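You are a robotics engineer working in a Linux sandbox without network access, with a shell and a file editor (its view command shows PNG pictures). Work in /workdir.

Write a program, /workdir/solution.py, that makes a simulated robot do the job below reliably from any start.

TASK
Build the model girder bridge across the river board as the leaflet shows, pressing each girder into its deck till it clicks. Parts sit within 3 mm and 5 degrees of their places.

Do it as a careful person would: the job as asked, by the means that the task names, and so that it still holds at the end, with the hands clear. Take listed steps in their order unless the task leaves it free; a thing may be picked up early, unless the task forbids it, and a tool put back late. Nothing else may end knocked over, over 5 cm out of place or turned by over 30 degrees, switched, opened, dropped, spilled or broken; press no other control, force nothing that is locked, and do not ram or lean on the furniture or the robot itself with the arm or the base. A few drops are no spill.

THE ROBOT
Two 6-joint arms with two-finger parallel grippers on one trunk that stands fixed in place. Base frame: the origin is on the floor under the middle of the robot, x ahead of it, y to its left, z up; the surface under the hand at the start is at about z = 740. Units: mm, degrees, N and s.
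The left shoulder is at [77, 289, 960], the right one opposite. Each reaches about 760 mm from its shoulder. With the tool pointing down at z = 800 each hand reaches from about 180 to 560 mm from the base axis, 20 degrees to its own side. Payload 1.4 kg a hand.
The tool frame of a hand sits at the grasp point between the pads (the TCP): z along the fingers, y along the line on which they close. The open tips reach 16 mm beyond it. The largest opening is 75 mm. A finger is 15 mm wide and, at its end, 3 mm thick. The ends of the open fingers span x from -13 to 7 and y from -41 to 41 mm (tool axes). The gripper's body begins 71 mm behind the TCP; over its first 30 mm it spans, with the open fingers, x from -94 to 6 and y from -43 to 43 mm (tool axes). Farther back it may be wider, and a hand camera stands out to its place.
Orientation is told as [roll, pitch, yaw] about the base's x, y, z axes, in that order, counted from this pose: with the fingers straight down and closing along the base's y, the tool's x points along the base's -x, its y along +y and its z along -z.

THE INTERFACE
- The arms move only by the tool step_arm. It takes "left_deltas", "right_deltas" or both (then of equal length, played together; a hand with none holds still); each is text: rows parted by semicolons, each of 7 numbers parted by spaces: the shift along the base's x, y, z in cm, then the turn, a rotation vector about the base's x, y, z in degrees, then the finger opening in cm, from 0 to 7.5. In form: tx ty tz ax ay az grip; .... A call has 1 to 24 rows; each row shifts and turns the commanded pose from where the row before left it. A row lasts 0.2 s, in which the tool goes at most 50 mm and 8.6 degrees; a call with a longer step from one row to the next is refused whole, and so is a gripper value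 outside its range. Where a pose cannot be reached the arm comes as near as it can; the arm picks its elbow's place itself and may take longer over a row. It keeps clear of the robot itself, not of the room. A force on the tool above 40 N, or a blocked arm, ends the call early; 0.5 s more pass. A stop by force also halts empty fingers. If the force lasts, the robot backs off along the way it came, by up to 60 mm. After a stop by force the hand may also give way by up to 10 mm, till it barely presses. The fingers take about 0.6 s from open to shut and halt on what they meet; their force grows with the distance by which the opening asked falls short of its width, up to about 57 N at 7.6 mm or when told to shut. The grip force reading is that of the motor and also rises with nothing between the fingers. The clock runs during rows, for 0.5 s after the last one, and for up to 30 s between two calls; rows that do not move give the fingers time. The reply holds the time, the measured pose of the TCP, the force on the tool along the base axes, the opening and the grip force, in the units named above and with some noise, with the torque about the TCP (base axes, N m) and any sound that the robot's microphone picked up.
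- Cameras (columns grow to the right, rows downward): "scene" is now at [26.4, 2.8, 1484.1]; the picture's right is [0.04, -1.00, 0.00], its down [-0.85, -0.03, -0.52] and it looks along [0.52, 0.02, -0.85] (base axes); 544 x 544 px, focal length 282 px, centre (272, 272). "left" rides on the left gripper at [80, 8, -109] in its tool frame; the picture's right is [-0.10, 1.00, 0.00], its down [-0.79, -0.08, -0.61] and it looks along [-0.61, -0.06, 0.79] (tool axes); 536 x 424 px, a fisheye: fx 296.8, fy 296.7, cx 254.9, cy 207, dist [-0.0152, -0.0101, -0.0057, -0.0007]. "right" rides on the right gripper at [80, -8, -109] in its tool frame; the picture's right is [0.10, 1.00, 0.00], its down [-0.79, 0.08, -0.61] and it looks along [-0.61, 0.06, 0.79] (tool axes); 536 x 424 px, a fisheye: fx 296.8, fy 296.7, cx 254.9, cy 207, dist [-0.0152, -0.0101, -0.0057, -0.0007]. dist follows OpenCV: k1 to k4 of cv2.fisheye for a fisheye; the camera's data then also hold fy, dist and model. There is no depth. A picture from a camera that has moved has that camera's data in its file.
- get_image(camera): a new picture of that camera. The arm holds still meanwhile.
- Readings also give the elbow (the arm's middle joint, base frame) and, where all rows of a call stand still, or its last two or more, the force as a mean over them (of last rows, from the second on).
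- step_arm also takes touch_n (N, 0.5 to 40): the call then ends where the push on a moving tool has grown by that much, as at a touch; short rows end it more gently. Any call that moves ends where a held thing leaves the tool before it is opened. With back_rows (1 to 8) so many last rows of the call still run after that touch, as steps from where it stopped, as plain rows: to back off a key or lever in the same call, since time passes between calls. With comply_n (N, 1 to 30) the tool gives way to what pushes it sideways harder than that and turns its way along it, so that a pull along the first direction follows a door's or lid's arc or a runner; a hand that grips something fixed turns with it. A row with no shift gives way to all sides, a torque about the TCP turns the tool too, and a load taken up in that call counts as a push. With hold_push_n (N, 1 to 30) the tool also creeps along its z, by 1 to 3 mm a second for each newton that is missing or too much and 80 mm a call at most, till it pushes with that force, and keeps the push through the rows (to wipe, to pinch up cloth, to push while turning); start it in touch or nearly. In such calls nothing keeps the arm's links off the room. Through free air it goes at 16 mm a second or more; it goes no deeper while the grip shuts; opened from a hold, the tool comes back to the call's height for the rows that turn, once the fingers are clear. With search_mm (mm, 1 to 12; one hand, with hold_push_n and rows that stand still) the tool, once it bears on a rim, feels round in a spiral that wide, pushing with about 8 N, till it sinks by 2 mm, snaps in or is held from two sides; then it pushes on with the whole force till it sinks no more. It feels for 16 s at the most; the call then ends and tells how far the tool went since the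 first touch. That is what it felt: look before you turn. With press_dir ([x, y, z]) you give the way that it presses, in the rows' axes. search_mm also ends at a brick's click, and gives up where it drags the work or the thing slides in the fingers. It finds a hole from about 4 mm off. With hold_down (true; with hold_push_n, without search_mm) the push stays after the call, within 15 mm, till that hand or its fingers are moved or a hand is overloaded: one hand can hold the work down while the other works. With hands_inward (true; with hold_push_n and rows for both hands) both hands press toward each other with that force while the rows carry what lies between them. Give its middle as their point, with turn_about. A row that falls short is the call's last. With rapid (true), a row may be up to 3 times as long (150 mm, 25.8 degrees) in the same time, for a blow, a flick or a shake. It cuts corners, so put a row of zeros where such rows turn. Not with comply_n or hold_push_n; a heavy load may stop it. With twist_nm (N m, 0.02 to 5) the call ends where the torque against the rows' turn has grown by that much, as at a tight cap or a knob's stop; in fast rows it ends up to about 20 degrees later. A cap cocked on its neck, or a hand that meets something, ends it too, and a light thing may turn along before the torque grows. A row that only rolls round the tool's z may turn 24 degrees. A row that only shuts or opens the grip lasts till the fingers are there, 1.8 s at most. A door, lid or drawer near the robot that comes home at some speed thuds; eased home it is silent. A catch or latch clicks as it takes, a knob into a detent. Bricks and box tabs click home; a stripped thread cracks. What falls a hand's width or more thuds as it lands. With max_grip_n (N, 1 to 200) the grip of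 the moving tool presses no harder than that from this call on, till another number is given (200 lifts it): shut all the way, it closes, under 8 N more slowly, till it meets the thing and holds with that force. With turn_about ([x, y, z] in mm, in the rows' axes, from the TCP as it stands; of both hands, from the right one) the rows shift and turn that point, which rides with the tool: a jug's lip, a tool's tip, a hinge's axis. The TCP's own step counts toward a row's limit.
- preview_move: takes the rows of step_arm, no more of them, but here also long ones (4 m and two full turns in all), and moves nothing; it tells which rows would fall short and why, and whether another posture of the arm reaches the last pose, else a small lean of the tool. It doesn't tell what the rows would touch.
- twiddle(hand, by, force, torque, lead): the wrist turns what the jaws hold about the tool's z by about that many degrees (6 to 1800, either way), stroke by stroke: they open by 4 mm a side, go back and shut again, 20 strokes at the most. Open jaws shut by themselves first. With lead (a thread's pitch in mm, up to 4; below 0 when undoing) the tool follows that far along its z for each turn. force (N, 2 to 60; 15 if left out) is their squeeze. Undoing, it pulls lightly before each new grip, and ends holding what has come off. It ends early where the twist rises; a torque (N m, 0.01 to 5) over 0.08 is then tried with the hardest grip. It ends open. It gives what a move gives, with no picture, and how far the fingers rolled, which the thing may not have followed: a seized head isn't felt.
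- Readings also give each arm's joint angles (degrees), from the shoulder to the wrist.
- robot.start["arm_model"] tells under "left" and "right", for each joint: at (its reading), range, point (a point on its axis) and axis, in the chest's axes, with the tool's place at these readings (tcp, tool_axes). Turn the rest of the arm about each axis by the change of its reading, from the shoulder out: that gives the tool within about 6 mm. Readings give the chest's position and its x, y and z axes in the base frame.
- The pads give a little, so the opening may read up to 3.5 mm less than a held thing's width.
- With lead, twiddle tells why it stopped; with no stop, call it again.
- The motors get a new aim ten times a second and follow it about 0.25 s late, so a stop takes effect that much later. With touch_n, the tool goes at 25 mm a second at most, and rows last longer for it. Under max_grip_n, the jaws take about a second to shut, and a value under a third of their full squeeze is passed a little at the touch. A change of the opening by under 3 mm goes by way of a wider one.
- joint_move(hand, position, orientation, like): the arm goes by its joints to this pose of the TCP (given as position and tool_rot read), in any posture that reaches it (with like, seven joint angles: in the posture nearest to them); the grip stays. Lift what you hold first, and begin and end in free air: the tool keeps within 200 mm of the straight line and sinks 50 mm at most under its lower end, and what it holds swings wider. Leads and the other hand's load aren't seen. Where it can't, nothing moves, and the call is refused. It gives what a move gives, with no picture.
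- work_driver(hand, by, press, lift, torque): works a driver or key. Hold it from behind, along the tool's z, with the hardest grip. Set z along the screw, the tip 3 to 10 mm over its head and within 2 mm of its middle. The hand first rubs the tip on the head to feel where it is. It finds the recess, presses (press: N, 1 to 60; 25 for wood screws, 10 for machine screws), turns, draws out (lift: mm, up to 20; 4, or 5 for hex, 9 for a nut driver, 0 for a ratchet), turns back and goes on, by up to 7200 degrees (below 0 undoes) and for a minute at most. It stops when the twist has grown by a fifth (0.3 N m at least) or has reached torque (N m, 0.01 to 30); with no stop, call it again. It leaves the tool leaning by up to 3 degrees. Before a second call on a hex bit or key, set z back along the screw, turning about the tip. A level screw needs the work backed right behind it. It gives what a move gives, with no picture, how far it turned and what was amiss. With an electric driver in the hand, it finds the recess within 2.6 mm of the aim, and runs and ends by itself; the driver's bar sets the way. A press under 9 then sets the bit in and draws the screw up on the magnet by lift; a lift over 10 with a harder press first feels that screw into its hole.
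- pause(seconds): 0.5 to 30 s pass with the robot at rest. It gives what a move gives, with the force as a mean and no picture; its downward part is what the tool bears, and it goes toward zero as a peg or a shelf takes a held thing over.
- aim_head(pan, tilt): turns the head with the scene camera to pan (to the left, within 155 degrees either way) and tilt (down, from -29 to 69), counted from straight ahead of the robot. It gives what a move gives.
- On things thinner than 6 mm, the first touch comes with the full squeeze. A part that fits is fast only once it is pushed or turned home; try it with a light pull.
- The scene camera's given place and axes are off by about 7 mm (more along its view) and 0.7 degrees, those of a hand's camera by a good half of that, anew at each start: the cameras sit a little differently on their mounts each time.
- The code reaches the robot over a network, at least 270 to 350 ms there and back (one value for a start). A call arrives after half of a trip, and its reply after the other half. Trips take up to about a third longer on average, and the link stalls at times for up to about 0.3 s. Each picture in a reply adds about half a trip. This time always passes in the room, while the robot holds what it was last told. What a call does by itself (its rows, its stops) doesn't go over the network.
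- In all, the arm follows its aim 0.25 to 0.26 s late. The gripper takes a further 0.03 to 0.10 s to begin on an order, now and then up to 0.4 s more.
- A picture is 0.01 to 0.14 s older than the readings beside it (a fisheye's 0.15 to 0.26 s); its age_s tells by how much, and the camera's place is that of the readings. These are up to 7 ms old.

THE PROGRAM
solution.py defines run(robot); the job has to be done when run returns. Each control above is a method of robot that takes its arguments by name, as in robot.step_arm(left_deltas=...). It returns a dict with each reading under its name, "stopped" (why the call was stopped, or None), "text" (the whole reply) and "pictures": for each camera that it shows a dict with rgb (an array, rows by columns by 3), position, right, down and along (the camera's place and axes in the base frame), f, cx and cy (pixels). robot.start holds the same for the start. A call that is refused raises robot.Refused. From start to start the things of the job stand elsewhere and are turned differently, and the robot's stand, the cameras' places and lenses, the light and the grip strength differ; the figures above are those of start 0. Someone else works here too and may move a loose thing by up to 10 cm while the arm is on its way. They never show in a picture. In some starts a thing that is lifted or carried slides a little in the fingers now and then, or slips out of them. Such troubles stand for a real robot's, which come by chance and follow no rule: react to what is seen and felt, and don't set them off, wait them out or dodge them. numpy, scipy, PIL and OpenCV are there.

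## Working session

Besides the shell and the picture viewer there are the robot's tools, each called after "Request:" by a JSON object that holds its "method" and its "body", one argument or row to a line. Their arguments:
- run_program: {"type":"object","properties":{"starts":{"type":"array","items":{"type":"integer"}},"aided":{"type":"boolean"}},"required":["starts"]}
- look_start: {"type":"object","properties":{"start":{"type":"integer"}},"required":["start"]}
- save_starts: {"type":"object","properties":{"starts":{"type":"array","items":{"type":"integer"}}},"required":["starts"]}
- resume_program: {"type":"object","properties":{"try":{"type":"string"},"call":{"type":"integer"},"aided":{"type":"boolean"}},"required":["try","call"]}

Start 0 reads:
t: 0.0
left_position: [317.8, 106.5, 962.3]
left_tool_rot: [0.1, -0.3, -0.3]
left_ft_force: [-0.8, 0.5, -1.3]
left_ft_torque: [0.0, 0.03, -0.01]
left_grip_width: 74.9
left_grasp_force: 0.0
left_joint angles: [32.8, 18.9, 0.0, 86.4, 74.4, 90.3, 32.5]
left_elbow: [148.3, 240.5, 1210.9]
right_position: [363.1, -234.2, 962.3]
right_tool_rot: [0.4, -0.3, 0.3]
right_ft_force: [-0.5, 0.7, 0.3]
right_ft_torque: [0.0, -0.03, 0.02]
right_grip_width: 75.0
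right_grasp_force: 0.1
right_joint angles: [10.6, 17.6, 0.0, 88.2, 73.9, 89.7, 10.3]
right_elbow: [158.7, -281.4, 1209.1]
chest position: [-0.1, -0.1, 960.2]
chest axes: [[1.0, 0.0, 0.0], [0.0, 1.0, 0.0], [0.0, 0.0, 1.0]]
head pan, tilt: [2.2, 58.7]
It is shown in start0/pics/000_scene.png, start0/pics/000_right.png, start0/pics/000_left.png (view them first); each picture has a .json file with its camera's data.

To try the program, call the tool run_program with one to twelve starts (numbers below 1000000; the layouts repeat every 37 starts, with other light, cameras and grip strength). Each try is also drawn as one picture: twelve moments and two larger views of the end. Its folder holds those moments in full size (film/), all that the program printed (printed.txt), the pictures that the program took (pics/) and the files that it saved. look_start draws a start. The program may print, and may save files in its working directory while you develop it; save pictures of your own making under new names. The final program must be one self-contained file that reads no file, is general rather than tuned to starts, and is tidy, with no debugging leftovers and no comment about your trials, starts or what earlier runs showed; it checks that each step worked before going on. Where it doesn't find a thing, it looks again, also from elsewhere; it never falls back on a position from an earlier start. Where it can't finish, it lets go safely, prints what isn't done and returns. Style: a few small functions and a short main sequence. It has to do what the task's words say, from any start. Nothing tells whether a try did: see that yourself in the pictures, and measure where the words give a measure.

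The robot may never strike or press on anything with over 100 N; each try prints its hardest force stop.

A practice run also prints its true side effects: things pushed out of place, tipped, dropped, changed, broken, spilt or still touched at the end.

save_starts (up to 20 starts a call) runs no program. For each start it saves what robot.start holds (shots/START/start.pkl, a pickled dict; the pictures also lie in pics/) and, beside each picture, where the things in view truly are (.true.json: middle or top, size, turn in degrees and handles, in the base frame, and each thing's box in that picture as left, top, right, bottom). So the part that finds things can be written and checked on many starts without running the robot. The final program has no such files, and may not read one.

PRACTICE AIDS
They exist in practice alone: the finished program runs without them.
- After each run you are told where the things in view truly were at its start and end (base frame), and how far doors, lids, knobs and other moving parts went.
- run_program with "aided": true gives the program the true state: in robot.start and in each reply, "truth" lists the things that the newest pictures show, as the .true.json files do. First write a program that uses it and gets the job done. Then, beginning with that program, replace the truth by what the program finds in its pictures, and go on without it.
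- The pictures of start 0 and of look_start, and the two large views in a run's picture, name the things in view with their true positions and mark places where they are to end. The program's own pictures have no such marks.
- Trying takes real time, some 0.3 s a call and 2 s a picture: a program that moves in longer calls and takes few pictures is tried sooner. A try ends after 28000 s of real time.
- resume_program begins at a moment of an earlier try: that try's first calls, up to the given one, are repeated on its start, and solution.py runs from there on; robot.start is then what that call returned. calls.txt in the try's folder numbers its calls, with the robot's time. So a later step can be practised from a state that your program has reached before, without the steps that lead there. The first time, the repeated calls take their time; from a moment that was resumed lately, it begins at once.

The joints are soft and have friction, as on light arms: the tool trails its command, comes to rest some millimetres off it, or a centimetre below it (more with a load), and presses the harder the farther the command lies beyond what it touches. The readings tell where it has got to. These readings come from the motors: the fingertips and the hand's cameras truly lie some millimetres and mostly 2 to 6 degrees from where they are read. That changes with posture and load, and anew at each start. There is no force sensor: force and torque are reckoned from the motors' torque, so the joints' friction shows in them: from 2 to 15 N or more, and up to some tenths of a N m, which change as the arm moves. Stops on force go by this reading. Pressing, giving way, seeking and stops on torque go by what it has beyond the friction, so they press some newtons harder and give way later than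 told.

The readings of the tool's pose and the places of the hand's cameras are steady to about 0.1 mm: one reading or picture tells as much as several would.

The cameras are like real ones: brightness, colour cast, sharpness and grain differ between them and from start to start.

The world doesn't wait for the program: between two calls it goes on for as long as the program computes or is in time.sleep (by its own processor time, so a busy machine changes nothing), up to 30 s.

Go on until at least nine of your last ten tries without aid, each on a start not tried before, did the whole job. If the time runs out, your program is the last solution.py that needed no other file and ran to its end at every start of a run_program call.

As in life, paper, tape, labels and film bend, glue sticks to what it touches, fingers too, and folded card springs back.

```bash
cd /workdir; ls -laR . | head -50; cat start0/pics/*.json; nproc; python3 -c "import cv2, scipy, numpy; print(cv2.__version__, scipy.__version__, numpy.__version__)"
```

```text
.:
total 16
drwxr-xr-x  4 agent agent 4096 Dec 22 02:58 .
drwxr-xr-x 22 root  root  4096 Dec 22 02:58 ..
drwxr-xr-x  2 agent agent 4096 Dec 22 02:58 pics
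drwxr-xr-x  3 agent agent 4096 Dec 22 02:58 start0

./pics:
total 8
drwxr-xr-x 2 agent agent 4096 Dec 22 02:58 .
drwxr-xr-x 4 agent agent 4096 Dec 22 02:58 ..

./start0:
total 12
drwxr-xr-x 3 agent agent 4096 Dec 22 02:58 .
drwxr-xr-x 4 agent agent 4096 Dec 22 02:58 ..
drwxr-xr-x 2 agent agent 4096 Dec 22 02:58 pics

./start0/pics:
total 992
drwxr-xr-x 2 agent agent   4096 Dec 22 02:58 .
drwxr-xr-x 3 agent agent   4096 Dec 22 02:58 ..
-rw-r--r-- 1 agent agent    275 Jan  1  1970 000_left.json
-rw-r--r-- 1 agent agent 298768 Jan  1  1970 000_left.png
-rw-r--r-- 1 agent agent    275 Jan  1  1970 000_right.json
-rw-r--r-- 1 agent agent 305360 Jan  1  1970 000_right.png
-rw-r--r-- 1 agent agent    193 Jan  1  1970 000_scene.json
-rw-r--r-- 1 agent agent 387686 Jan  1  1970 000_scene.png
{"position": [236.9, 114.8, 1070.1], "right": [0.1023, 0.9947, 0.0023], "down": [0.7835, -0.082, 0.6159], "along": [0.6129, -0.0613, -0.7878], "f": 296.8, "cx": 254.9, "cy": 207.0, "fy": 296.7, "dist": [-0.0152, -0.0101, -0.0057, -0.0007], "model": "fisheye", "age_s": 0.224}{"position": [281.5, -243.6, 1071.0], "right": [-0.1023, 0.9947, 0.0058], "down": [0.7844, 0.077, 0.6154], "along": [0.6118, 0.0675, -0.7881], "f": 296.8, "cx": 254.9, "cy": 207.0, "fy": 296.7, "dist": [-0.0152, -0.0101, -0.0057, -0.0007], "model": "fisheye", "age_s": 0.185}{"position": [26.4, 2.8, 1484.1], "right": [0.0383, -0.9993, 0.0], "down": [-0.8536, -0.0327, -0.5199], "along": [0.5195, 0.0199, -0.8542], "f": 282.2, "cx": 272.0, "cy": 272.0, "age_s": 0.037}2
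4.12.0 1.16.1 2.3.5
```

View /workdir/start0/pics/000_scene.png

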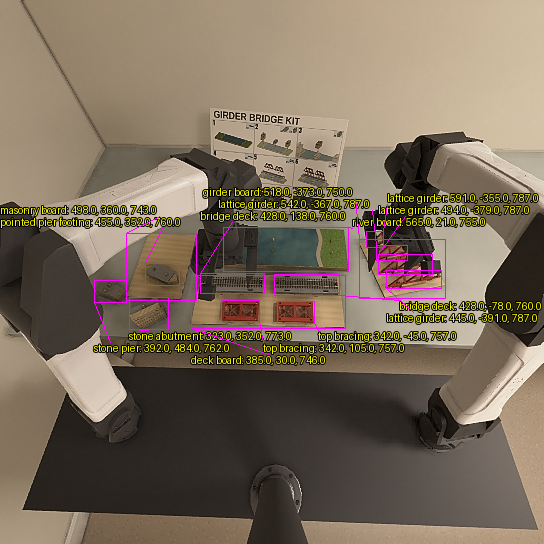

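View /workdir/start0/pics/000_right.png

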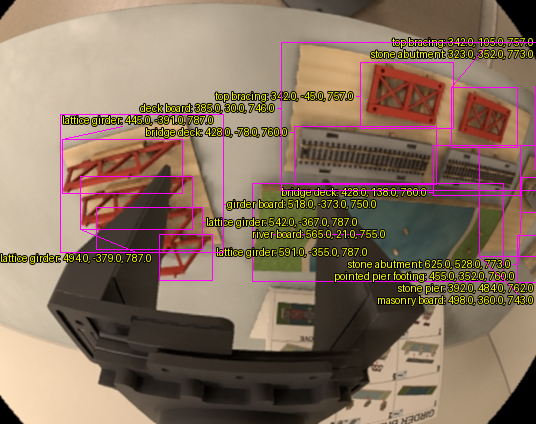

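View /workdir/start0/pics/000_left.png

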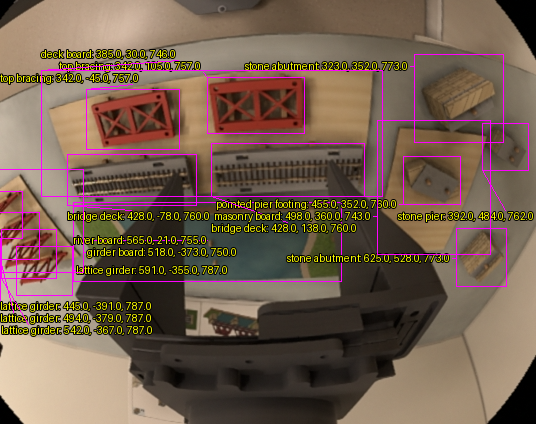

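Request:
{"method": "save_starts", "body": {
  "starts": [0,1,2,3,4,5,6,7,8,9,10,11,12,13,14,15,16,17,18,19]
}}

```text
shots/0: start.pkl, pics/000_scene.true.json, pics/000_right.true.json, pics/000_left.true.json
shots/1: start.pkl, pics/000_scene.true.json, pics/000_right.true.json, pics/000_left.true.json
shots/2: start.pkl, pics/000_scene.true.json, pics/000_right.true.json, pics/000_left.true.json
shots/3: start.pkl, pics/000_scene.true.json, pics/000_right.true.json, pics/000_left.true.json
shots/4: start.pkl, pics/000_scene.true.json, pics/000_right.true.json, pics/000_left.true.json
shots/5: start.pkl, pics/000_scene.true.json, pics/000_right.true.json, pics/000_left.true.json
shots/6: start.pkl, pics/000_scene.true.json, pics/000_right.true.json, pics/000_left.true.json
shots/7: start.pkl, pics/000_scene.true.json, pics/000_right.true.json, pics/000_left.true.json
shots/8: start.pkl, pics/000_scene.true.json, pics/000_right.true.json, pics/000_left.true.json
shots/9: start.pkl, pics/000_scene.true.json, pics/000_right.true.json, pics/000_left.true.json
shots/10: start.pkl, pics/000_scene.true.json, pics/000_right.true.json, pics/000_left.true.json
shots/11: start.pkl, pics/000_scene.true.json, pics/000_right.true.json, pics/000_left.true.json
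shots/12: start.pkl, pics/000_scene.true.json, pics/000_right.true.json, pics/000_left.true.json
shots/13: start.pkl, pics/000_scene.true.json, pics/000_right.true.json, pics/000_left.true.json
shots/14: start.pkl, pics/000_scene.true.json, pics/000_right.true.json, pics/000_left.true.json
shots/15: start.pkl, pics/000_scene.true.json, pics/000_right.true.json, pics/000_left.true.json
shots/16: start.pkl, pics/000_scene.true.json, pics/000_right.true.json, pics/000_left.true.json
shots/17: start.pkl, pics/000_scene.true.json, pics/000_right.true.json, pics/000_left.true.json
shots/18: start.pkl, pics/000_scene.true.json, pics/000_right.true.json, pics/000_left.true.json
shots/19: start.pkl, pics/000_scene.true.json, pics/000_right.true.json, pics/000_left.true.json
```

Request:
{"method": "look_start", "body": {
  "start": 1
}}

```text
t: 0.0
left_position: [353.2, 178.5, 962.5]
left_tool_rot: [0.2, -0.2, -0.3]
left_ft_force: [-0.5, 0.0, -0.5]
left_ft_torque: [-0.03, 0.0, 0.0]
left_grip_width: 75.1
left_grasp_force: 0.1
left_joint angles: [20.0, 19.0, 0.0, 86.3, 74.6, 90.3, 19.7]
left_elbow: [158.6, 262.6, 1213.2]
right_position: [261.1, -465.3, 963.4]
right_tool_rot: [-0.1, 0.2, -0.2]
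right_ft_force: [0.1, -0.8, 0.3]
right_ft_torque: [0.03, -0.03, -0.01]
right_grip_width: 74.8
right_grasp_force: 0.1
right_joint angles: [-33.9, 5.4, 0.0, 102.7, 72.0, 90.2, -33.7]
right_elbow: [96.4, -326.0, 1225.7]
chest position: [0.0, 0.1, 959.9]
chest axes: [[1.0, 0.0, 0.0], [0.0, 1.0, 0.0], [0.0, 0.0, 1.0]]
head pan, tilt: [3.0, 50.0]
pictures: runs/002_start1/pics/000_scene.png, runs/002_start1/pics/000_right.png, runs/002_start1/pics/000_left.png
```

```bash
cd /workdir; ls shots/0 shots/0/pics; python3 -c "
import json
for c in ['scene','left','right']:
    d=json.load(open(f'shots/0/pics/000_{c}.true.json'))
    print(c, json.dumps(d,indent=0).replace('\n',' '))
import pickle
s=pickle.load(open('shots/0/start.pkl','rb'))
for k,v in s.items():
    if k!='pictures': print(k, repr(v))
print({k:(type(v)) for k,v in s['pictures']['left'].items()})
"
```

```text
shots/0:
pics
start.pkl

shots/0/pics:
000_left.json
000_left.png
000_left.true.json
000_right.json
000_right.png
000_right.true.json
000_scene.json
000_scene.png
000_scene.true.json
scene { "time_s": 0.0, "things": [ { "name": "river board", "centre": [ 565.0, 21.0, 755.0 ], "size": [ 460.0, 150.0, 30.0 ], "yaw": -91.0, "tilt": 0, "foot_top_z": [ 740.0, 770.0 ], "box": [ 223, 227, 348, 271 ] }, { "name": "stone abutment", "centre": [ 323.0, 352.0, 773.0 ], "size": [ 40.0, 76.0, 66.0 ], "yaw": -149.0, "tilt": 0, "foot_top_z": [ 740.0, 806.0 ], "box": [ 129, 297, 168, 329 ] }, { "name": "stone abutment", "centre": [ 625.0, 528.0, 773.0 ], "size": [ 40.0, 76.0, 66.0 ], "yaw": 63.0, "tilt": 0, "foot_top_z": [ 740.0, 806.0 ] }, { "name": "pointed pier footing", "centre": [ 455.0, 352.0, 760.0 ], "size": [ 42.0, 116.0, 29.0 ], "yaw": -24.0, "tilt": 0, "foot_top_z": [ 746.0, 775.0 ], "box": [ 145, 263, 179, 285 ]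 }, { "name": "stone pier", "centre": [ 392.0, 484.0, 762.0 ], "size": [ 34.0, 68.0, 45.0 ], "yaw": 162.0, "tilt": 0, "foot_top_z": [ 740.0, 785.0 ], "box": [ 94, 280, 126, 302 ] }, { "name": "top bracing", "centre": [ 342.0, -45.0, 757.0 ], "size": [ 100.0, 58.0, 8.0 ], "yaw": -90.0, "tilt": 0, "foot_top_z": [ 753.0, 761.0 ], "box": [ 277, 301, 314, 323 ] }, { "name": "top bracing", "centre": [ 342.0, 105.0, 757.0 ], "size": [ 100.0, 58.0, 8.0 ], "yaw": -90.0, "tilt": 0, "foot_top_z": [ 753.0, 761.0 ], "box": [ 221, 300, 259, 321 ] }, { "name": "bridge deck", "centre": [ 428.0, -78.0, 760.0 ], "size": [ 183.0, 58.0, 15.0 ], "yaw": -90.0, "tilt": 0, "foot_top_z": [ 753.0, 768.0 ], "box": [ 274, 274, 339, 295 ] }, { "name": "bridge deck", "centre": [ 428.0, 138.0, 760.0 ], "size": [ 183.0, 58.0, 15.0 ], "yaw": -90.0, "tilt": 0, "foot_top_z": [ 753.0, 768.0 ], "box": [ 200, 273, 264, 293 ] }, { "name": "lattice girder", "centre": [ 445.0, -391.0, 787.0 ], "size": [ 170.0, 5.0, 81.0 ], "yaw": -76.0, "tilt": 0, "foot_top_z": [ 747.0, 828.0 ], "box": [ 386, 270, 441, 288 ] }, { "name": "lattice girder", "centre": [ 494.0, -379.0, 787.0 ], "size": [ 170.0, 5.0, 81.0 ], "yaw": -76.0, "tilt": 0, "foot_top_z": [ 747.0, 828.0 ], "box": [ 378, 254, 432, 274 ] }, { "name": "lattice girder", "centre": [ 542.0, -367.0, 787.0 ], "size": [ 170.0, 5.0, 81.0 ], "yaw": -76.0, "tilt": 0, "foot_top_z": [ 747.0, 828.0 ], "box": [ 376, 245, 407, 260 ] }, { "name": "lattice girder", "centre": [ 591.0, -355.0, 787.0 ], "size": [ 170.0, 5.0, 81.0 ], "yaw": -76.0, "tilt": 0, "foot_top_z": [ 747.0, 828.0 ], "box": [ 366, 231, 383, 247 ] }, { "name": "deck board", "centre": [ 385.0, 30.0, 746.0 ], "size": [ 420.0, 160.0, 13.0 ], "yaw": -90.0, "tilt": 0, "foot_top_z": [ 740.0, 753.0 ], "box": [ 191,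 275, 345, 328 ] }, { "name": "girder board", "centre": [ 518.0, -373.0, 750.0 ], "size": [ 190.0, 200.0, 21.0 ], "yaw": -76.0, "tilt": 0, "foot_top_z": [ 740.0, 761.0 ], "box": [ 359, 239, 445, 298 ] }, { "name": "masonry board", "centre": [ 498.0, 360.0, 743.0 ], "size": [ 160.0, 235.0, 6.0 ], "yaw": -92.0, "tilt": 0, "foot_top_z": [ 740.0, 746.0 ], "box": [ 126, 233, 196, 300 ] } ] }
left { "time_s": 0.0, "things": [ { "name": "river board", "centre": [ 565.0, 21.0, 755.0 ], "size": [ 460.0, 150.0, 30.0 ], "yaw": -91.0, "tilt": 0, "foot_top_z": [ 740.0, 770.0 ], "box": [ 73, 202, 341, 281 ] }, { "name": "stone abutment", "centre": [ 323.0, 352.0, 773.0 ], "size": [ 40.0, 76.0, 66.0 ], "yaw": -149.0, "tilt": 0, "foot_top_z": [ 740.0, 806.0 ], "box": [ 414, 54, 503, 142 ] }, { "name": "stone abutment", "centre": [ 625.0, 528.0, 773.0 ], "size": [ 40.0, 76.0, 66.0 ], "yaw": 63.0, "tilt": 0, "foot_top_z": [ 740.0, 806.0 ], "box": [ 456, 228, 506, 286 ] }, { "name": "pointed pier footing", "centre": [ 455.0, 352.0, 760.0 ], "size": [ 42.0, 116.0, 29.0 ], "yaw": -24.0, "tilt": 0, "foot_top_z": [ 746.0, 775.0 ], "box": [ 403, 156, 460, 204 ] }, { "name": "stone pier", "centre": [ 392.0, 484.0, 762.0 ], "size": [ 34.0, 68.0, 45.0 ], "yaw": 162.0, "tilt": 0, "foot_top_z": [ 740.0, 785.0 ], "box": [ 482, 123, 528, 170 ] }, { "name": "top bracing", "centre": [ 342.0, -45.0, 757.0 ], "size": [ 100.0, 58.0, 8.0 ], "yaw": -90.0, "tilt": 0, "foot_top_z": [ 753.0, 761.0 ], "box": [ 86, 89, 179, 149 ] }, { "name": "top bracing", "centre": [ 342.0, 105.0, 757.0 ], "size": [ 100.0, 58.0, 8.0 ], "yaw": -90.0, "tilt": 0, "foot_top_z": [ 753.0, 761.0 ], "box": [ 207, 77, 304, 133 ] }, { "name": "bridge deck", "centre": [ 428.0, -78.0, 760.0 ], "size": [ 183.0, 58.0, 15.0 ], "yaw": -90.0, "tilt":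 0, "foot_top_z": [ 753.0, 768.0 ], "box": [ 67, 154, 196, 205 ] }, { "name": "bridge deck", "centre": [ 428.0, 138.0, 760.0 ], "size": [ 183.0, 58.0, 15.0 ], "yaw": -90.0, "tilt": 0, "foot_top_z": [ 753.0, 768.0 ], "box": [ 211, 143, 364, 196 ] }, { "name": "lattice girder", "centre": [ 445.0, -391.0, 787.0 ], "size": [ 170.0, 5.0, 81.0 ], "yaw": -76.0, "tilt": 0, "foot_top_z": [ 747.0, 828.0 ], "box": [ -25, 191, 22, 238 ] }, { "name": "lattice girder", "centre": [ 494.0, -379.0, 787.0 ], "size": [ 170.0, 5.0, 81.0 ], "yaw": -76.0, "tilt": 0, "foot_top_z": [ 747.0, 828.0 ], "box": [ -12, 212, 39, 259 ] }, { "name": "lattice girder", "centre": [ 542.0, -367.0, 787.0 ], "size": [ 170.0, 5.0, 81.0 ], "yaw": -76.0, "tilt": 0, "foot_top_z": [ 747.0, 828.0 ], "box": [ 1, 229, 56, 278 ] }, { "name": "lattice girder", "centre": [ 591.0, -355.0, 787.0 ], "size": [ 170.0, 5.0, 81.0 ], "yaw": -76.0, "tilt": 0, "foot_top_z": [ 747.0, 828.0 ], "box": [ 16, 246, 72, 295 ] }, { "name": "deck board", "centre": [ 385.0, 30.0, 746.0 ], "size": [ 420.0, 160.0, 13.0 ], "yaw": -90.0, "tilt": 0, "foot_top_z": [ 740.0, 753.0 ], "box": [ 41, 70, 382, 196 ] }, { "name": "girder board", "centre": [ 518.0, -373.0, 750.0 ], "size": [ 190.0, 200.0, 21.0 ], "yaw": -76.0, "tilt": 0, "foot_top_z": [ 740.0, 761.0 ], "box": [ -17, 169, 83, 272 ] }, { "name": "masonry board", "centre": [ 498.0, 360.0, 743.0 ], "size": [ 160.0, 235.0, 6.0 ], "yaw": -92.0, "tilt": 0, "foot_top_z": [ 740.0, 746.0 ], "box": [ 377, 120, 490, 254 ] } ] }
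right { "time_s": 0.0, "things": [ { "name": "river board", "centre": [ 565.0, 21.0, 755.0 ], "size": [ 460.0, 150.0, 30.0 ], "yaw": -91.0, "tilt": 0, "foot_top_z": [ 740.0, 770.0 ], "box": [ 252, 183, 503, 281 ] }, { "name": "stone abutment", "centre": [ 323.0, 352.0, 773.0 ], "size": [ 40.0, 76.0, 66.0 ], "yaw": -149.0, "tilt": 0, "foot_top_z": [ 740.0, 806.0 ], "box": [ 535, 112, 573, 169 ] }, { "name": "stone abutment", "centre": [ 625.0, 528.0, 773.0 ], "size": [ 40.0, 76.0, 66.0 ], "yaw": 63.0, "tilt": 0, "foot_top_z": [ 740.0, 806.0 ], "box": [ 517, 235, 551, 282 ] }, { "name": "pointed pier footing", "centre": [ 455.0, 352.0, 760.0 ], "size": [ 42.0, 116.0, 29.0 ], "yaw": -24.0, "tilt": 0, "foot_top_z": [ 746.0, 775.0 ], "box": [ 521, 177, 544, 212 ] }, { "name": "stone pier", "centre": [ 392.0, 484.0, 762.0 ], "size": [ 34.0, 68.0, 45.0 ], "yaw": 162.0, "tilt": 0, "foot_top_z": [ 740.0, 785.0 ], "box": [ 554, 161, 573, 193 ] }, { "name": "top bracing", "centre": [ 342.0, -45.0, 757.0 ], "size": [ 100.0, 58.0, 8.0 ], "yaw": -90.0, "tilt": 0, "foot_top_z": [ 753.0, 761.0 ], "box": [ 360, 62, 453, 128 ] }, { "name": "top bracing", "centre": [ 342.0, 105.0, 757.0 ], "size": [ 100.0, 58.0, 8.0 ], "yaw": -90.0, "tilt": 0, "foot_top_z": [ 753.0, 761.0 ], "box": [ 451, 87, 517, 147 ] }, { "name": "bridge deck", "centre": [ 428.0, -78.0, 760.0 ], "size": [ 183.0, 58.0, 15.0 ], "yaw": -90.0, "tilt": 0, "foot_top_z": [ 753.0, 768.0 ], "box": [ 294, 126, 436, 184 ] }, { "name": "bridge deck", "centre": [ 428.0, 138.0, 760.0 ], "size": [ 183.0, 58.0, 15.0 ], "yaw": -90.0, "tilt": 0, "foot_top_z": [ 753.0, 768.0 ], "box": [ 433, 145, 520, 195 ] }, { "name": "lattice girder", "centre": [ 445.0, -391.0, 787.0 ], "size": [ 170.0, 5.0, 81.0 ], "yaw": -76.0, "tilt": 0, "foot_top_z":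 [ 747.0, 828.0 ], "box": [ 62, 139, 182, 193 ] }, { "name": "lattice girder", "centre": [ 494.0, -379.0, 787.0 ], "size": [ 170.0, 5.0, 81.0 ], "yaw": -76.0, "tilt": 0, "foot_top_z": [ 747.0, 828.0 ], "box": [ 80, 176, 192, 229 ] }, { "name": "lattice girder", "centre": [ 542.0, -367.0, 787.0 ], "size": [ 170.0, 5.0, 81.0 ], "yaw": -76.0, "tilt": 0, "foot_top_z": [ 747.0, 828.0 ], "box": [ 96, 207, 202, 249 ] }, { "name": "lattice girder", "centre": [ 591.0, -355.0, 787.0 ], "size": [ 170.0, 5.0, 81.0 ], "yaw": -76.0, "tilt": 0, "foot_top_z": [ 747.0, 828.0 ], "box": [ 159, 234, 212, 280 ] }, { "name": "deck board", "centre": [ 385.0, 30.0, 746.0 ], "size": [ 420.0, 160.0, 13.0 ], "yaw": -90.0, "tilt": 0, "foot_top_z": [ 740.0, 753.0 ], "box": [ 281, 42, 539, 190 ] }, { "name": "girder board", "centre": [ 518.0, -373.0, 750.0 ], "size": [ 190.0, 200.0, 21.0 ], "yaw": -76.0, "tilt": 0, "foot_top_z": [ 740.0, 761.0 ], "box": [ 60, 114, 223, 252 ] }, { "name": "masonry board", "centre": [ 498.0, 360.0, 743.0 ], "size": [ 160.0, 235.0, 6.0 ], "yaw": -92.0, "tilt": 0, "foot_top_z": [ 740.0, 746.0 ], "box": [ 479, 145, 558, 256 ] } ] }
stopped None
text 't: 0.0\nleft_position: [317.8, 106.5, 962.3]\nleft_tool_rot: [0.1, -0.3, -0.3]\nleft_ft_force: [-0.8, 0.5, -1.3]\nleft_ft_torque: [0.0, 0.03, -0.01]\nleft_grip_width: 74.9\nleft_grasp_force: 0.0\nleft_joint angles: [32.8, 18.9, 0.0, 86.4, 74.4, 90.3, 32.5]\nleft_elbow: [148.3, 240.5, 1210.9]\nright_position: [363.1, -234.2, 962.3]\nright_tool_rot: [0.4, -0.3, 0.3]\nright_ft_force: [-0.5, 0.7, 0.3]\nright_ft_torque: [0.0, -0.03, 0.02]\nright_grip_width: 75.0\nright_grasp_force: 0.1\nright_joint angles: [10.6, 17.6, 0.0, 88.2, 73.9, 89.7, 10.3]\nright_elbow: [158.7, -281.4, 1209.1]\nchest position: [-0.1, -0.1, 960.2]\nchest axes: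 [[1.0, 0.0, 0.0], [0.0, 1.0, 0.0], [0.0, 0.0, 1.0]]\nhead pan, tilt: [2.2, 58.7]'
t 0.0
left_position [317.8, 106.5, 962.3]
left_tool_rot [0.1, -0.3, -0.3]
left_ft_force [-0.8, 0.5, -1.3]
left_ft_torque [0.0, 0.03, -0.01]
left_grip_width 74.9
left_grasp_force 0.0
left_joint angles [32.8, 18.9, 0.0, 86.4, 74.4, 90.3, 32.5]
left_elbow [148.3, 240.5, 1210.9]
right_position [363.1, -234.2, 962.3]
right_tool_rot [0.4, -0.3, 0.3]
right_ft_force [-0.5, 0.7, 0.3]
right_ft_torque [0.0, -0.03, 0.02]
right_grip_width 75.0
right_grasp_force 0.1
right_joint angles [10.6, 17.6, 0.0, 88.2, 73.9, 89.7, 10.3]
right_elbow [158.7, -281.4, 1209.1]
chest position [-0.1, -0.1, 960.2]
chest axes [[1.0, 0.0, 0.0], [0.0, 1.0, 0.0], [0.0, 0.0, 1.0]]
head pan, tilt [2.2, 58.7]
arm_model {'left': {'at': [32.81, 18.92, 0.0, 86.43, 74.45, 90.29, 32.53], 'range': [[-148.0, 173.0], [-88.0, 118.0], [0.0, 0.0], [2.0, 175.0], [-88.0, 88.0], [2.0, 178.0], [-118.0, 118.0]], 'point': [[60.0, 300.0, -40.9], [76.8, 289.1, 0.0], [76.8, 289.1, 0.0], [148.8, 242.7, 249.7], [360.7, 106.1, 242.7], [394.1, 84.6, 168.9], [361.1, 106.1, 133.4]], 'axis': [[0.0, 0.0, -1.0], [0.5419, 0.8404, 0.0], [0.0, 0.0, 0.0], [0.5419, 0.8404, 0.0], [0.5419, 0.8404, 0.0], [0.8404, -0.5419, 0.0035], [-0.0056, -0.0023, 1.0]], 'slides': [False, False, False, False, False, False, False], 'tcp': [317.8, 106.6, 2.2], 'tool_axes': [[-1.0, 0.005, -0.0056], [0.005, 1.0, 0.0023], [0.0056, 0.0023, -1.0]]}, 'right': {'at': [10.6, 17.61, 0.0, 88.17, 73.91, 89.65, 10.32], 'range': [[-148.0, 173.0], [-88.0, 118.0], [0.0, 0.0], [2.0, 175.0], [-88.0, 88.0], [2.0, 178.0], [-118.0, 118.0]], 'point': [[60.0, -300.0, -40.9], [79.7, -296.3, 0.0], [79.7, -296.3, 0.0], [158.1, -281.6, 251.6], [405.9, -235.2, 242.8], [445.2, -227.9, 169.0], [406.5, -234.9,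 133.5]], 'axis': [[0.0, 0.0, 1.0], [-0.184, 0.9829, 0.0], [0.0, 0.0, 0.0], [-0.184, 0.9829, 0.0], [-0.184, 0.9829, 0.0], [-0.9829, -0.1839, -0.0056], [0.0044, 0.007, -1.0]], 'slides': [False, False, False, False, False, False, False], 'tcp': [363.1, -234.2, 2.3], 'tool_axes': [[-1.0, -0.0049, -0.0044], [-0.0049, 1.0, 0.007], [0.0044, 0.007, -1.0]]}}
{'position': <class 'numpy.ndarray'>, 'right': <class 'numpy.ndarray'>, 'down': <class 'numpy.ndarray'>, 'along': <class 'numpy.ndarray'>, 'f': <class 'float'>, 'cx': <class 'float'>, 'cy': <class 'float'>, 'fy': <class 'float'>, 'dist': <class 'numpy.ndarray'>, 'model': <class 'str'>, 'age_s': <class 'float'>, 'rgb': <class 'numpy.ndarray'>}
```

View /workdir/runs/002_start1/pics/000_scene.png

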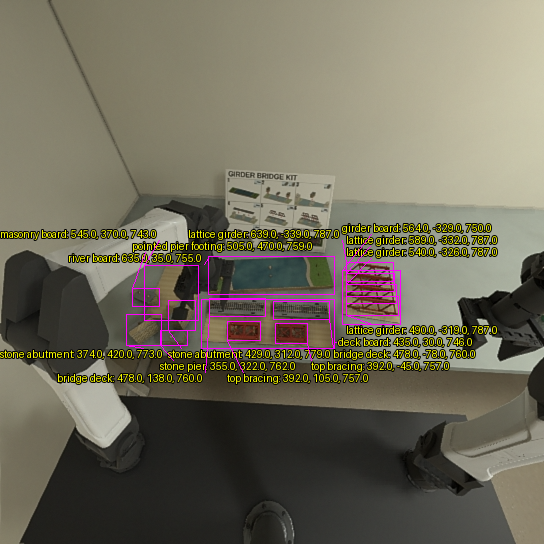

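Request:
{"method": "save_starts", "body": {
  "starts": [20,21,22,23,24,25,26,27,28,29,30,31,32,33,34,35,36,37,38,39]
}}

```text
shots/20: start.pkl, pics/000_scene.true.json, pics/000_right.true.json, pics/000_left.true.json
shots/21: start.pkl, pics/000_scene.true.json, pics/000_right.true.json, pics/000_left.true.json
shots/22: start.pkl, pics/000_scene.true.json, pics/000_right.true.json, pics/000_left.true.json
shots/23: start.pkl, pics/000_scene.true.json, pics/000_right.true.json, pics/000_left.true.json
shots/24: start.pkl, pics/000_scene.true.json, pics/000_right.true.json, pics/000_left.true.json
shots/25: start.pkl, pics/000_scene.true.json, pics/000_right.true.json, pics/000_left.true.json
shots/26: start.pkl, pics/000_scene.true.json, pics/000_right.true.json, pics/000_left.true.json
shots/27: start.pkl, pics/000_scene.true.json, pics/000_right.true.json, pics/000_left.true.json
shots/28: start.pkl, pics/000_scene.true.json, pics/000_right.true.json, pics/000_left.true.json
shots/29: start.pkl, pics/000_scene.true.json, pics/000_right.true.json, pics/000_left.true.json
shots/30: start.pkl, pics/000_scene.true.json, pics/000_right.true.json, pics/000_left.true.json
shots/31: start.pkl, pics/000_scene.true.json, pics/000_right.true.json, pics/000_left.true.json
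shots/32: start.pkl, pics/000_scene.true.json, pics/000_right.true.json, pics/000_left.true.json
shots/33: start.pkl, pics/000_scene.true.json, pics/000_right.true.json, pics/000_left.true.json
shots/34: start.pkl, pics/000_scene.true.json, pics/000_right.true.json, pics/000_left.true.json
shots/35: start.pkl, pics/000_scene.true.json, pics/000_right.true.json, pics/000_left.true.json
shots/36: start.pkl, pics/000_scene.true.json, pics/000_right.true.json, pics/000_left.true.json
shots/37: start.pkl, pics/000_scene.true.json, pics/000_right.true.json, pics/000_left.true.json
shots/38: start.pkl, pics/000_scene.true.json, pics/000_right.true.json, pics/000_left.true.json
shots/39: start.pkl, pics/000_scene.true.json, pics/000_right.true.json, pics/000_left.true.json
```

```bash
cd /workdir; mkdir -p v; cat > crop.py <<'E'
import sys,cv2
def crop(src,dst,x0,y0,x1,y1,s):
    im=cv2.imread(src)[y0:y1,x0:x1]
    cv2.imwrite(dst,cv2.resize(im,None,fx=s,fy=s,interpolation=cv2.INTER_CUBIC))
if __name__=='__main__':
    a=sys.argv
    crop(a[1],a[2],*map(int,a[3:7]),float(a[7]))
E
python3 crop.py shots/0/pics/000_scene.png v/a.png 80 90 460 340 4
python3 crop.py shots/0/pics/000_left.png v/b.png 0 0 536 424 2.5
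python3 - <<'E'
import json
for s in range(20):
    th={}
    for c in ['scene','left','right']:
        for t in json.load(open(f'shots/{s}/pics/000_{c}.true.json'))['things']:
            th[(t['name'],tuple(t['centre']))]=t
    print('--',s)
    for k,t in sorted(th.items()):
        print('  ',t['name'],t['centre'],t['size'],t['yaw'],t['tilt'],t['foot_top_z'], [k for k in t if k not in('name','centre','size','yaw','tilt','foot_top_z','box')])
    if s>5: break
E
```

```text
-- 0
   bridge deck [428.0, -78.0, 760.0] [183.0, 58.0, 15.0] -90.0 0 [753.0, 768.0] []
   bridge deck [428.0, 138.0, 760.0] [183.0, 58.0, 15.0] -90.0 0 [753.0, 768.0] []
   deck board [385.0, 30.0, 746.0] [420.0, 160.0, 13.0] -90.0 0 [740.0, 753.0] []
   girder board [518.0, -373.0, 750.0] [190.0, 200.0, 21.0] -76.0 0 [740.0, 761.0] []
   lattice girder [445.0, -391.0, 787.0] [170.0, 5.0, 81.0] -76.0 0 [747.0, 828.0] []
   lattice girder [494.0, -379.0, 787.0] [170.0, 5.0, 81.0] -76.0 0 [747.0, 828.0] []
   lattice girder [542.0, -367.0, 787.0] [170.0, 5.0, 81.0] -76.0 0 [747.0, 828.0] []
   lattice girder [591.0, -355.0, 787.0] [170.0, 5.0, 81.0] -76.0 0 [747.0, 828.0] []
   masonry board [498.0, 360.0, 743.0] [160.0, 235.0, 6.0] -92.0 0 [740.0, 746.0] []
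   pointed pier footing [455.0, 352.0, 760.0] [42.0, 116.0, 29.0] -24.0 0 [746.0, 775.0] []
   river board [565.0, 21.0, 755.0] [460.0, 150.0, 30.0] -91.0 0 [740.0, 770.0] []
   stone abutment [323.0, 352.0, 773.0] [40.0, 76.0, 66.0] -149.0 0 [740.0, 806.0] []
   stone abutment [625.0, 528.0, 773.0] [40.0, 76.0, 66.0] 63.0 0 [740.0, 806.0] []
   stone pier [392.0, 484.0, 762.0] [34.0, 68.0, 45.0] 162.0 0 [740.0, 785.0] []
   top bracing [342.0, -45.0, 757.0] [100.0, 58.0, 8.0] -90.0 0 [753.0, 761.0] []
   top bracing [342.0, 105.0, 757.0] [100.0, 58.0, 8.0] -90.0 0 [753.0, 761.0] []
-- 1
   bridge deck [478.0, -78.0, 760.0] [183.0, 58.0, 15.0] -90.0 0 [753.0, 768.0] []
   bridge deck [478.0, 138.0, 760.0] [183.0, 58.0, 15.0] -90.0 0 [753.0, 768.0] []
   deck board [435.0, 30.0, 746.0] [420.0, 160.0, 13.0] -90.0 0 [740.0, 753.0] []
   girder board [564.0, -329.0, 750.0] [190.0, 200.0, 21.0] -98.0 0 [740.0, 761.0] []
   lattice girder [490.0, -319.0, 787.0] [170.0, 5.0, 81.0] -98.0 0 [747.0, 828.0] []
   lattice girder [540.0, -326.0, 787.0] [170.0, 5.0, 81.0] -98.0 0 [747.0, 828.0] []
   lattice girder [589.0, -332.0, 787.0] [170.0, 5.0, 81.0] -98.0 0 [747.0, 828.0] []
   lattice girder [639.0, -339.0, 787.0] [170.0, 5.0, 81.0] -98.0 0 [747.0, 828.0] []
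   masonry board [545.0, 370.0, 743.0] [160.0, 235.0, 6.0] -90.0 0 [740.0, 746.0] []
   pointed pier footing [505.0, 470.0, 759.0] [42.0, 116.0, 29.0] 158.0 5 [739.0, 778.0] []
   river board [635.0, 35.0, 755.0] [460.0, 150.0, 30.0] -84.0 0 [740.0, 770.0] []
   stone abutment [374.0, 420.0, 773.0] [40.0, 76.0, 66.0] -131.0 0 [740.0, 806.0] []
   stone abutment [429.0, 312.0, 779.0] [40.0, 76.0, 66.0] -105.0 0 [746.0, 812.0] []
   stone pier [355.0, 322.0, 762.0] [34.0, 68.0, 45.0] 2.0 0 [740.0, 785.0] []
   top bracing [392.0, -45.0, 757.0] [100.0, 58.0, 8.0] -90.0 0 [753.0, 761.0] []
   top bracing [392.0, 105.0, 757.0] [100.0, 58.0, 8.0] -90.0 0 [753.0, 761.0] []
-- 2
   bridge deck [328.0, 22.0, 760.0] [183.0, 58.0, 15.0] -90.0 0 [753.0, 768.0] []
   bridge deck [328.0, 238.0, 760.0] [183.0, 58.0, 15.0] -90.0 0 [753.0, 768.0] []
   deck board [285.0, 130.0, 746.0] [420.0, 160.0, 13.0] -90.0 0 [740.0, 753.0] []
   girder board [405.0, -247.0, 750.0] [190.0, 200.0, 21.0] -99.0 0 [740.0, 761.0] []
   lattice girder [331.0, -235.0, 787.0] [170.0, 5.0, 81.0] -99.0 0 [747.0, 828.0] []
   lattice girder [381.0, -243.0, 787.0] [170.0, 5.0, 81.0] -99.0 0 [747.0, 828.0] []
   lattice girder [430.0, -251.0, 787.0] [170.0, 5.0, 81.0] -99.0 0 [747.0, 828.0] []
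   lattice girder [480.0, -258.0, 787.0] [170.0, 5.0, 81.0] -99.0 0 [747.0, 828.0] []
   masonry board [395.0, 470.0, 743.0] [160.0, 235.0, 6.0] -90.0 0 [740.0, 746.0] []
   pointed pier footing [210.0, 412.0, 754.0] [42.0, 116.0, 29.0] -4.0 0 [740.0, 769.0] []
   river board [472.0, 133.0, 755.0] [460.0, 150.0, 30.0] -87.0 0 [740.0, 770.0] []
   stone abutment [349.0, 590.0, 773.0] [40.0, 76.0, 66.0] 89.0 0 [740.0, 806.0] []
   stone abutment [559.0, 604.0, 773.0] [40.0, 76.0, 66.0] 82.0 0 [740.0, 806.0] []
   stone pier [288.0, 396.0, 768.0] [34.0, 68.0, 45.0] -127.0 0 [746.0, 791.0] []
   top bracing [242.0, 55.0, 757.0] [100.0, 58.0, 8.0] -90.0 0 [753.0, 761.0] []
   top bracing [242.0, 205.0, 757.0] [100.0, 58.0, 8.0] -90.0 0 [753.0, 761.0] []
-- 3
   bridge deck [317.0, -304.0, 752.0] [183.0, 58.0, 15.0] 79.0 3 [740.0, 764.0] []
   bridge deck [428.0, 38.0, 760.0] [183.0, 58.0, 15.0] -90.0 0 [753.0, 768.0] []
   deck board [385.0, -70.0, 746.0] [420.0, 160.0, 13.0] -90.0 0 [740.0, 753.0] []
   girder board [523.0, -451.0, 750.0] [190.0, 200.0, 21.0] -85.0 0 [740.0, 761.0] []
   lattice girder [448.0, -457.0, 787.0] [170.0, 5.0, 81.0] -85.0 0 [747.0, 828.0] []
   lattice girder [498.0, -453.0, 787.0] [170.0, 5.0, 81.0] -85.0 0 [747.0, 828.0] []
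   lattice girder [548.0, -449.0, 787.0] [170.0, 5.0, 81.0] -85.0 0 [747.0, 828.0] []
   lattice girder [598.0, -444.0, 787.0] [170.0, 5.0, 81.0] -85.0 0 [747.0, 828.0] []
   masonry board [491.0, 285.0, 743.0] [160.0, 235.0, 6.0] -83.0 0 [740.0, 746.0] []
   pointed pier footing [372.0, 300.0, 760.0] [42.0, 116.0, 29.0] -67.0 0 [746.0, 775.0] []
   river board [579.0, -77.0, 755.0] [460.0, 150.0, 30.0] -92.0 0 [740.0, 770.0] []
   stone abutment [654.0, 383.0, 773.0] [40.0, 76.0, 66.0] 157.0 0 [740.0, 806.0] []
   stone abutment [687.0, 215.0, 773.0] [40.0, 76.0, 66.0] 74.0 0 [740.0, 806.0] []
   stone pier [407.0, 183.0, 766.0] [34.0, 68.0, 45.0] -84.0 17 [740.0, 793.0] []
   top bracing [342.0, -145.0, 757.0] [100.0, 58.0, 8.0] -90.0 0 [753.0, 761.0] []
   top bracing [342.0, 5.0, 757.0] [100.0, 58.0, 8.0] -90.0 0 [753.0, 761.0] []
-- 4
   bridge deck [282.0, -127.0, 760.0] [183.0, 58.0, 15.0] -91.0 0 [753.0, 768.0] []
   bridge deck [284.0, 89.0, 760.0] [183.0, 58.0, 15.0] -91.0 0 [753.0, 768.0] []
   deck board [240.0, -19.0, 746.0] [420.0, 160.0, 13.0] -91.0 0 [740.0, 753.0] []
   girder board [376.0, -381.0, 750.0] [190.0, 200.0, 21.0] -92.0 0 [740.0, 761.0] []
   lattice girder [301.0, -378.0, 787.0] [170.0, 5.0, 81.0] -92.0 0 [747.0, 828.0] []
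   lattice girder [351.0, -380.0, 787.0] [170.0, 5.0, 81.0] -92.0 0 [747.0, 828.0] []
   lattice girder [400.0, -382.0, 787.0] [170.0, 5.0, 81.0] -92.0 0 [747.0, 828.0] []
   lattice girder [450.0, -384.0, 787.0] [170.0, 5.0, 81.0] -92.0 0 [747.0, 828.0] []
   masonry board [345.0, 320.0, 743.0] [160.0, 235.0, 6.0] -90.0 0 [740.0, 746.0] []
   pointed pier footing [221.0, 416.0, 759.0] [42.0, 116.0, 29.0] -136.0 6 [738.0, 779.0] []
   river board [452.0, -23.0, 755.0] [460.0, 150.0, 30.0] -89.0 0 [740.0, 770.0] []
   stone abutment [409.0, 295.0, 779.0] [40.0, 76.0, 66.0] 103.0 0 [746.0, 812.0] []
   stone abutment [573.0, 371.0, 773.0] [40.0, 76.0, 66.0] 29.0 0 [740.0, 806.0] []
   stone pier [320.0, 427.0, 766.0] [34.0, 68.0, 45.0] 11.0 6 [740.0, 792.0] []
   top bracing [197.0, -94.0, 757.0] [100.0, 58.0, 8.0] -91.0 0 [753.0, 761.0] []
   top bracing [198.0, 56.0, 757.0] [100.0, 58.0, 8.0] -91.0 0 [753.0, 761.0] []
-- 5
   bridge deck [428.0, -128.0, 760.0] [183.0, 58.0, 15.0] -90.0 0 [753.0, 768.0] []
   bridge deck [428.0, 88.0, 760.0] [183.0, 58.0, 15.0] -90.0 0 [753.0, 768.0] []
   deck board [385.0, -20.0, 746.0] [420.0, 160.0, 13.0] -90.0 0 [740.0, 753.0] []
   girder board [528.0, -374.0, 750.0] [190.0, 200.0, 21.0] -91.0 0 [740.0, 761.0] []
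   lattice girder [453.0, -373.0, 787.0] [170.0, 5.0, 81.0] -91.0 0 [747.0, 828.0] []
   lattice girder [503.0, -374.0, 787.0] [170.0, 5.0, 81.0] -91.0 0 [747.0, 828.0] []
   lattice girder [553.0, -375.0, 787.0] [170.0, 5.0, 81.0] -91.0 0 [747.0, 828.0] []
   lattice girder [603.0, -375.0, 787.0] [170.0, 5.0, 81.0] -91.0 0 [747.0, 828.0] []
   masonry board [495.0, 320.0, 743.0] [160.0, 235.0, 6.0] -90.0 0 [740.0, 746.0] []
   pointed pier footing [299.0, 284.0, 754.0] [42.0, 116.0, 29.0] -16.0 0 [740.0, 769.0] []
   river board [594.0, -20.0, 755.0] [460.0, 150.0, 30.0] -92.0 0 [740.0, 770.0] []
   stone abutment [398.0, 307.0, 779.0] [40.0, 76.0, 66.0] 122.0 0 [746.0, 812.0] []
   stone abutment [473.0, 492.0, 773.0] [40.0, 76.0, 66.0] 11.0 0 [740.0, 806.0] []
   stone pier [679.0, 266.0, 762.0] [34.0, 68.0, 45.0] 71.0 0 [740.0, 785.0] []
   top bracing [342.0, -95.0, 757.0] [100.0, 58.0, 8.0] -90.0 0 [753.0, 761.0] []
   top bracing [342.0, 55.0, 757.0] [100.0, 58.0, 8.0] -90.0 0 [753.0, 761.0] []
-- 6
   bridge deck [428.0, -28.0, 760.0] [183.0, 58.0, 15.0] -90.0 0 [753.0, 768.0] []
   bridge deck [428.0, 188.0, 760.0] [183.0, 58.0, 15.0] -90.0 0 [753.0, 768.0] []
   deck board [385.0, 80.0, 746.0] [420.0, 160.0, 13.0] -90.0 0 [740.0, 753.0] []
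   girder board [524.0, -306.0, 750.0] [190.0, 200.0, 21.0] -71.0 0 [740.0, 761.0] []
   lattice girder [453.0, -330.0, 787.0] [170.0, 5.0, 81.0] -71.0 0 [747.0, 828.0] []
   lattice girder [501.0, -314.0, 787.0] [170.0, 5.0, 81.0] -71.0 0 [747.0, 828.0] []
   lattice girder [548.0, -298.0, 787.0] [170.0, 5.0, 81.0] -71.0 0 [747.0, 828.0] []
   lattice girder [596.0, -282.0, 787.0] [170.0, 5.0, 81.0] -71.0 0 [747.0, 828.0] []
   masonry board [495.0, 414.0, 743.0] [160.0, 235.0, 6.0] -93.0 0 [740.0, 746.0] []
   pointed pier footing [359.0, 538.0, 754.0] [42.0, 116.0, 29.0] -99.0 0 [740.0, 769.0] []
   river board [570.0, 80.0, 755.0] [460.0, 150.0, 30.0] -90.0 0 [740.0, 770.0] []
   stone abutment [507.0, 456.0, 779.0] [40.0, 76.0, 66.0] 88.0 0 [746.0, 812.0] []
   stone abutment [676.0, 568.0, 773.0] [40.0, 76.0, 66.0] -76.0 0 [740.0, 806.0] []
   stone pier [385.0, 376.0, 768.0] [34.0, 68.0, 45.0] 175.0 0 [746.0, 791.0] []
   top bracing [342.0, 5.0, 757.0] [100.0, 58.0, 8.0] -90.0 0 [753.0, 761.0] []
   top bracing [342.0, 155.0, 757.0] [100.0, 58.0, 8.0] -90.0 0 [753.0, 761.0] []
```

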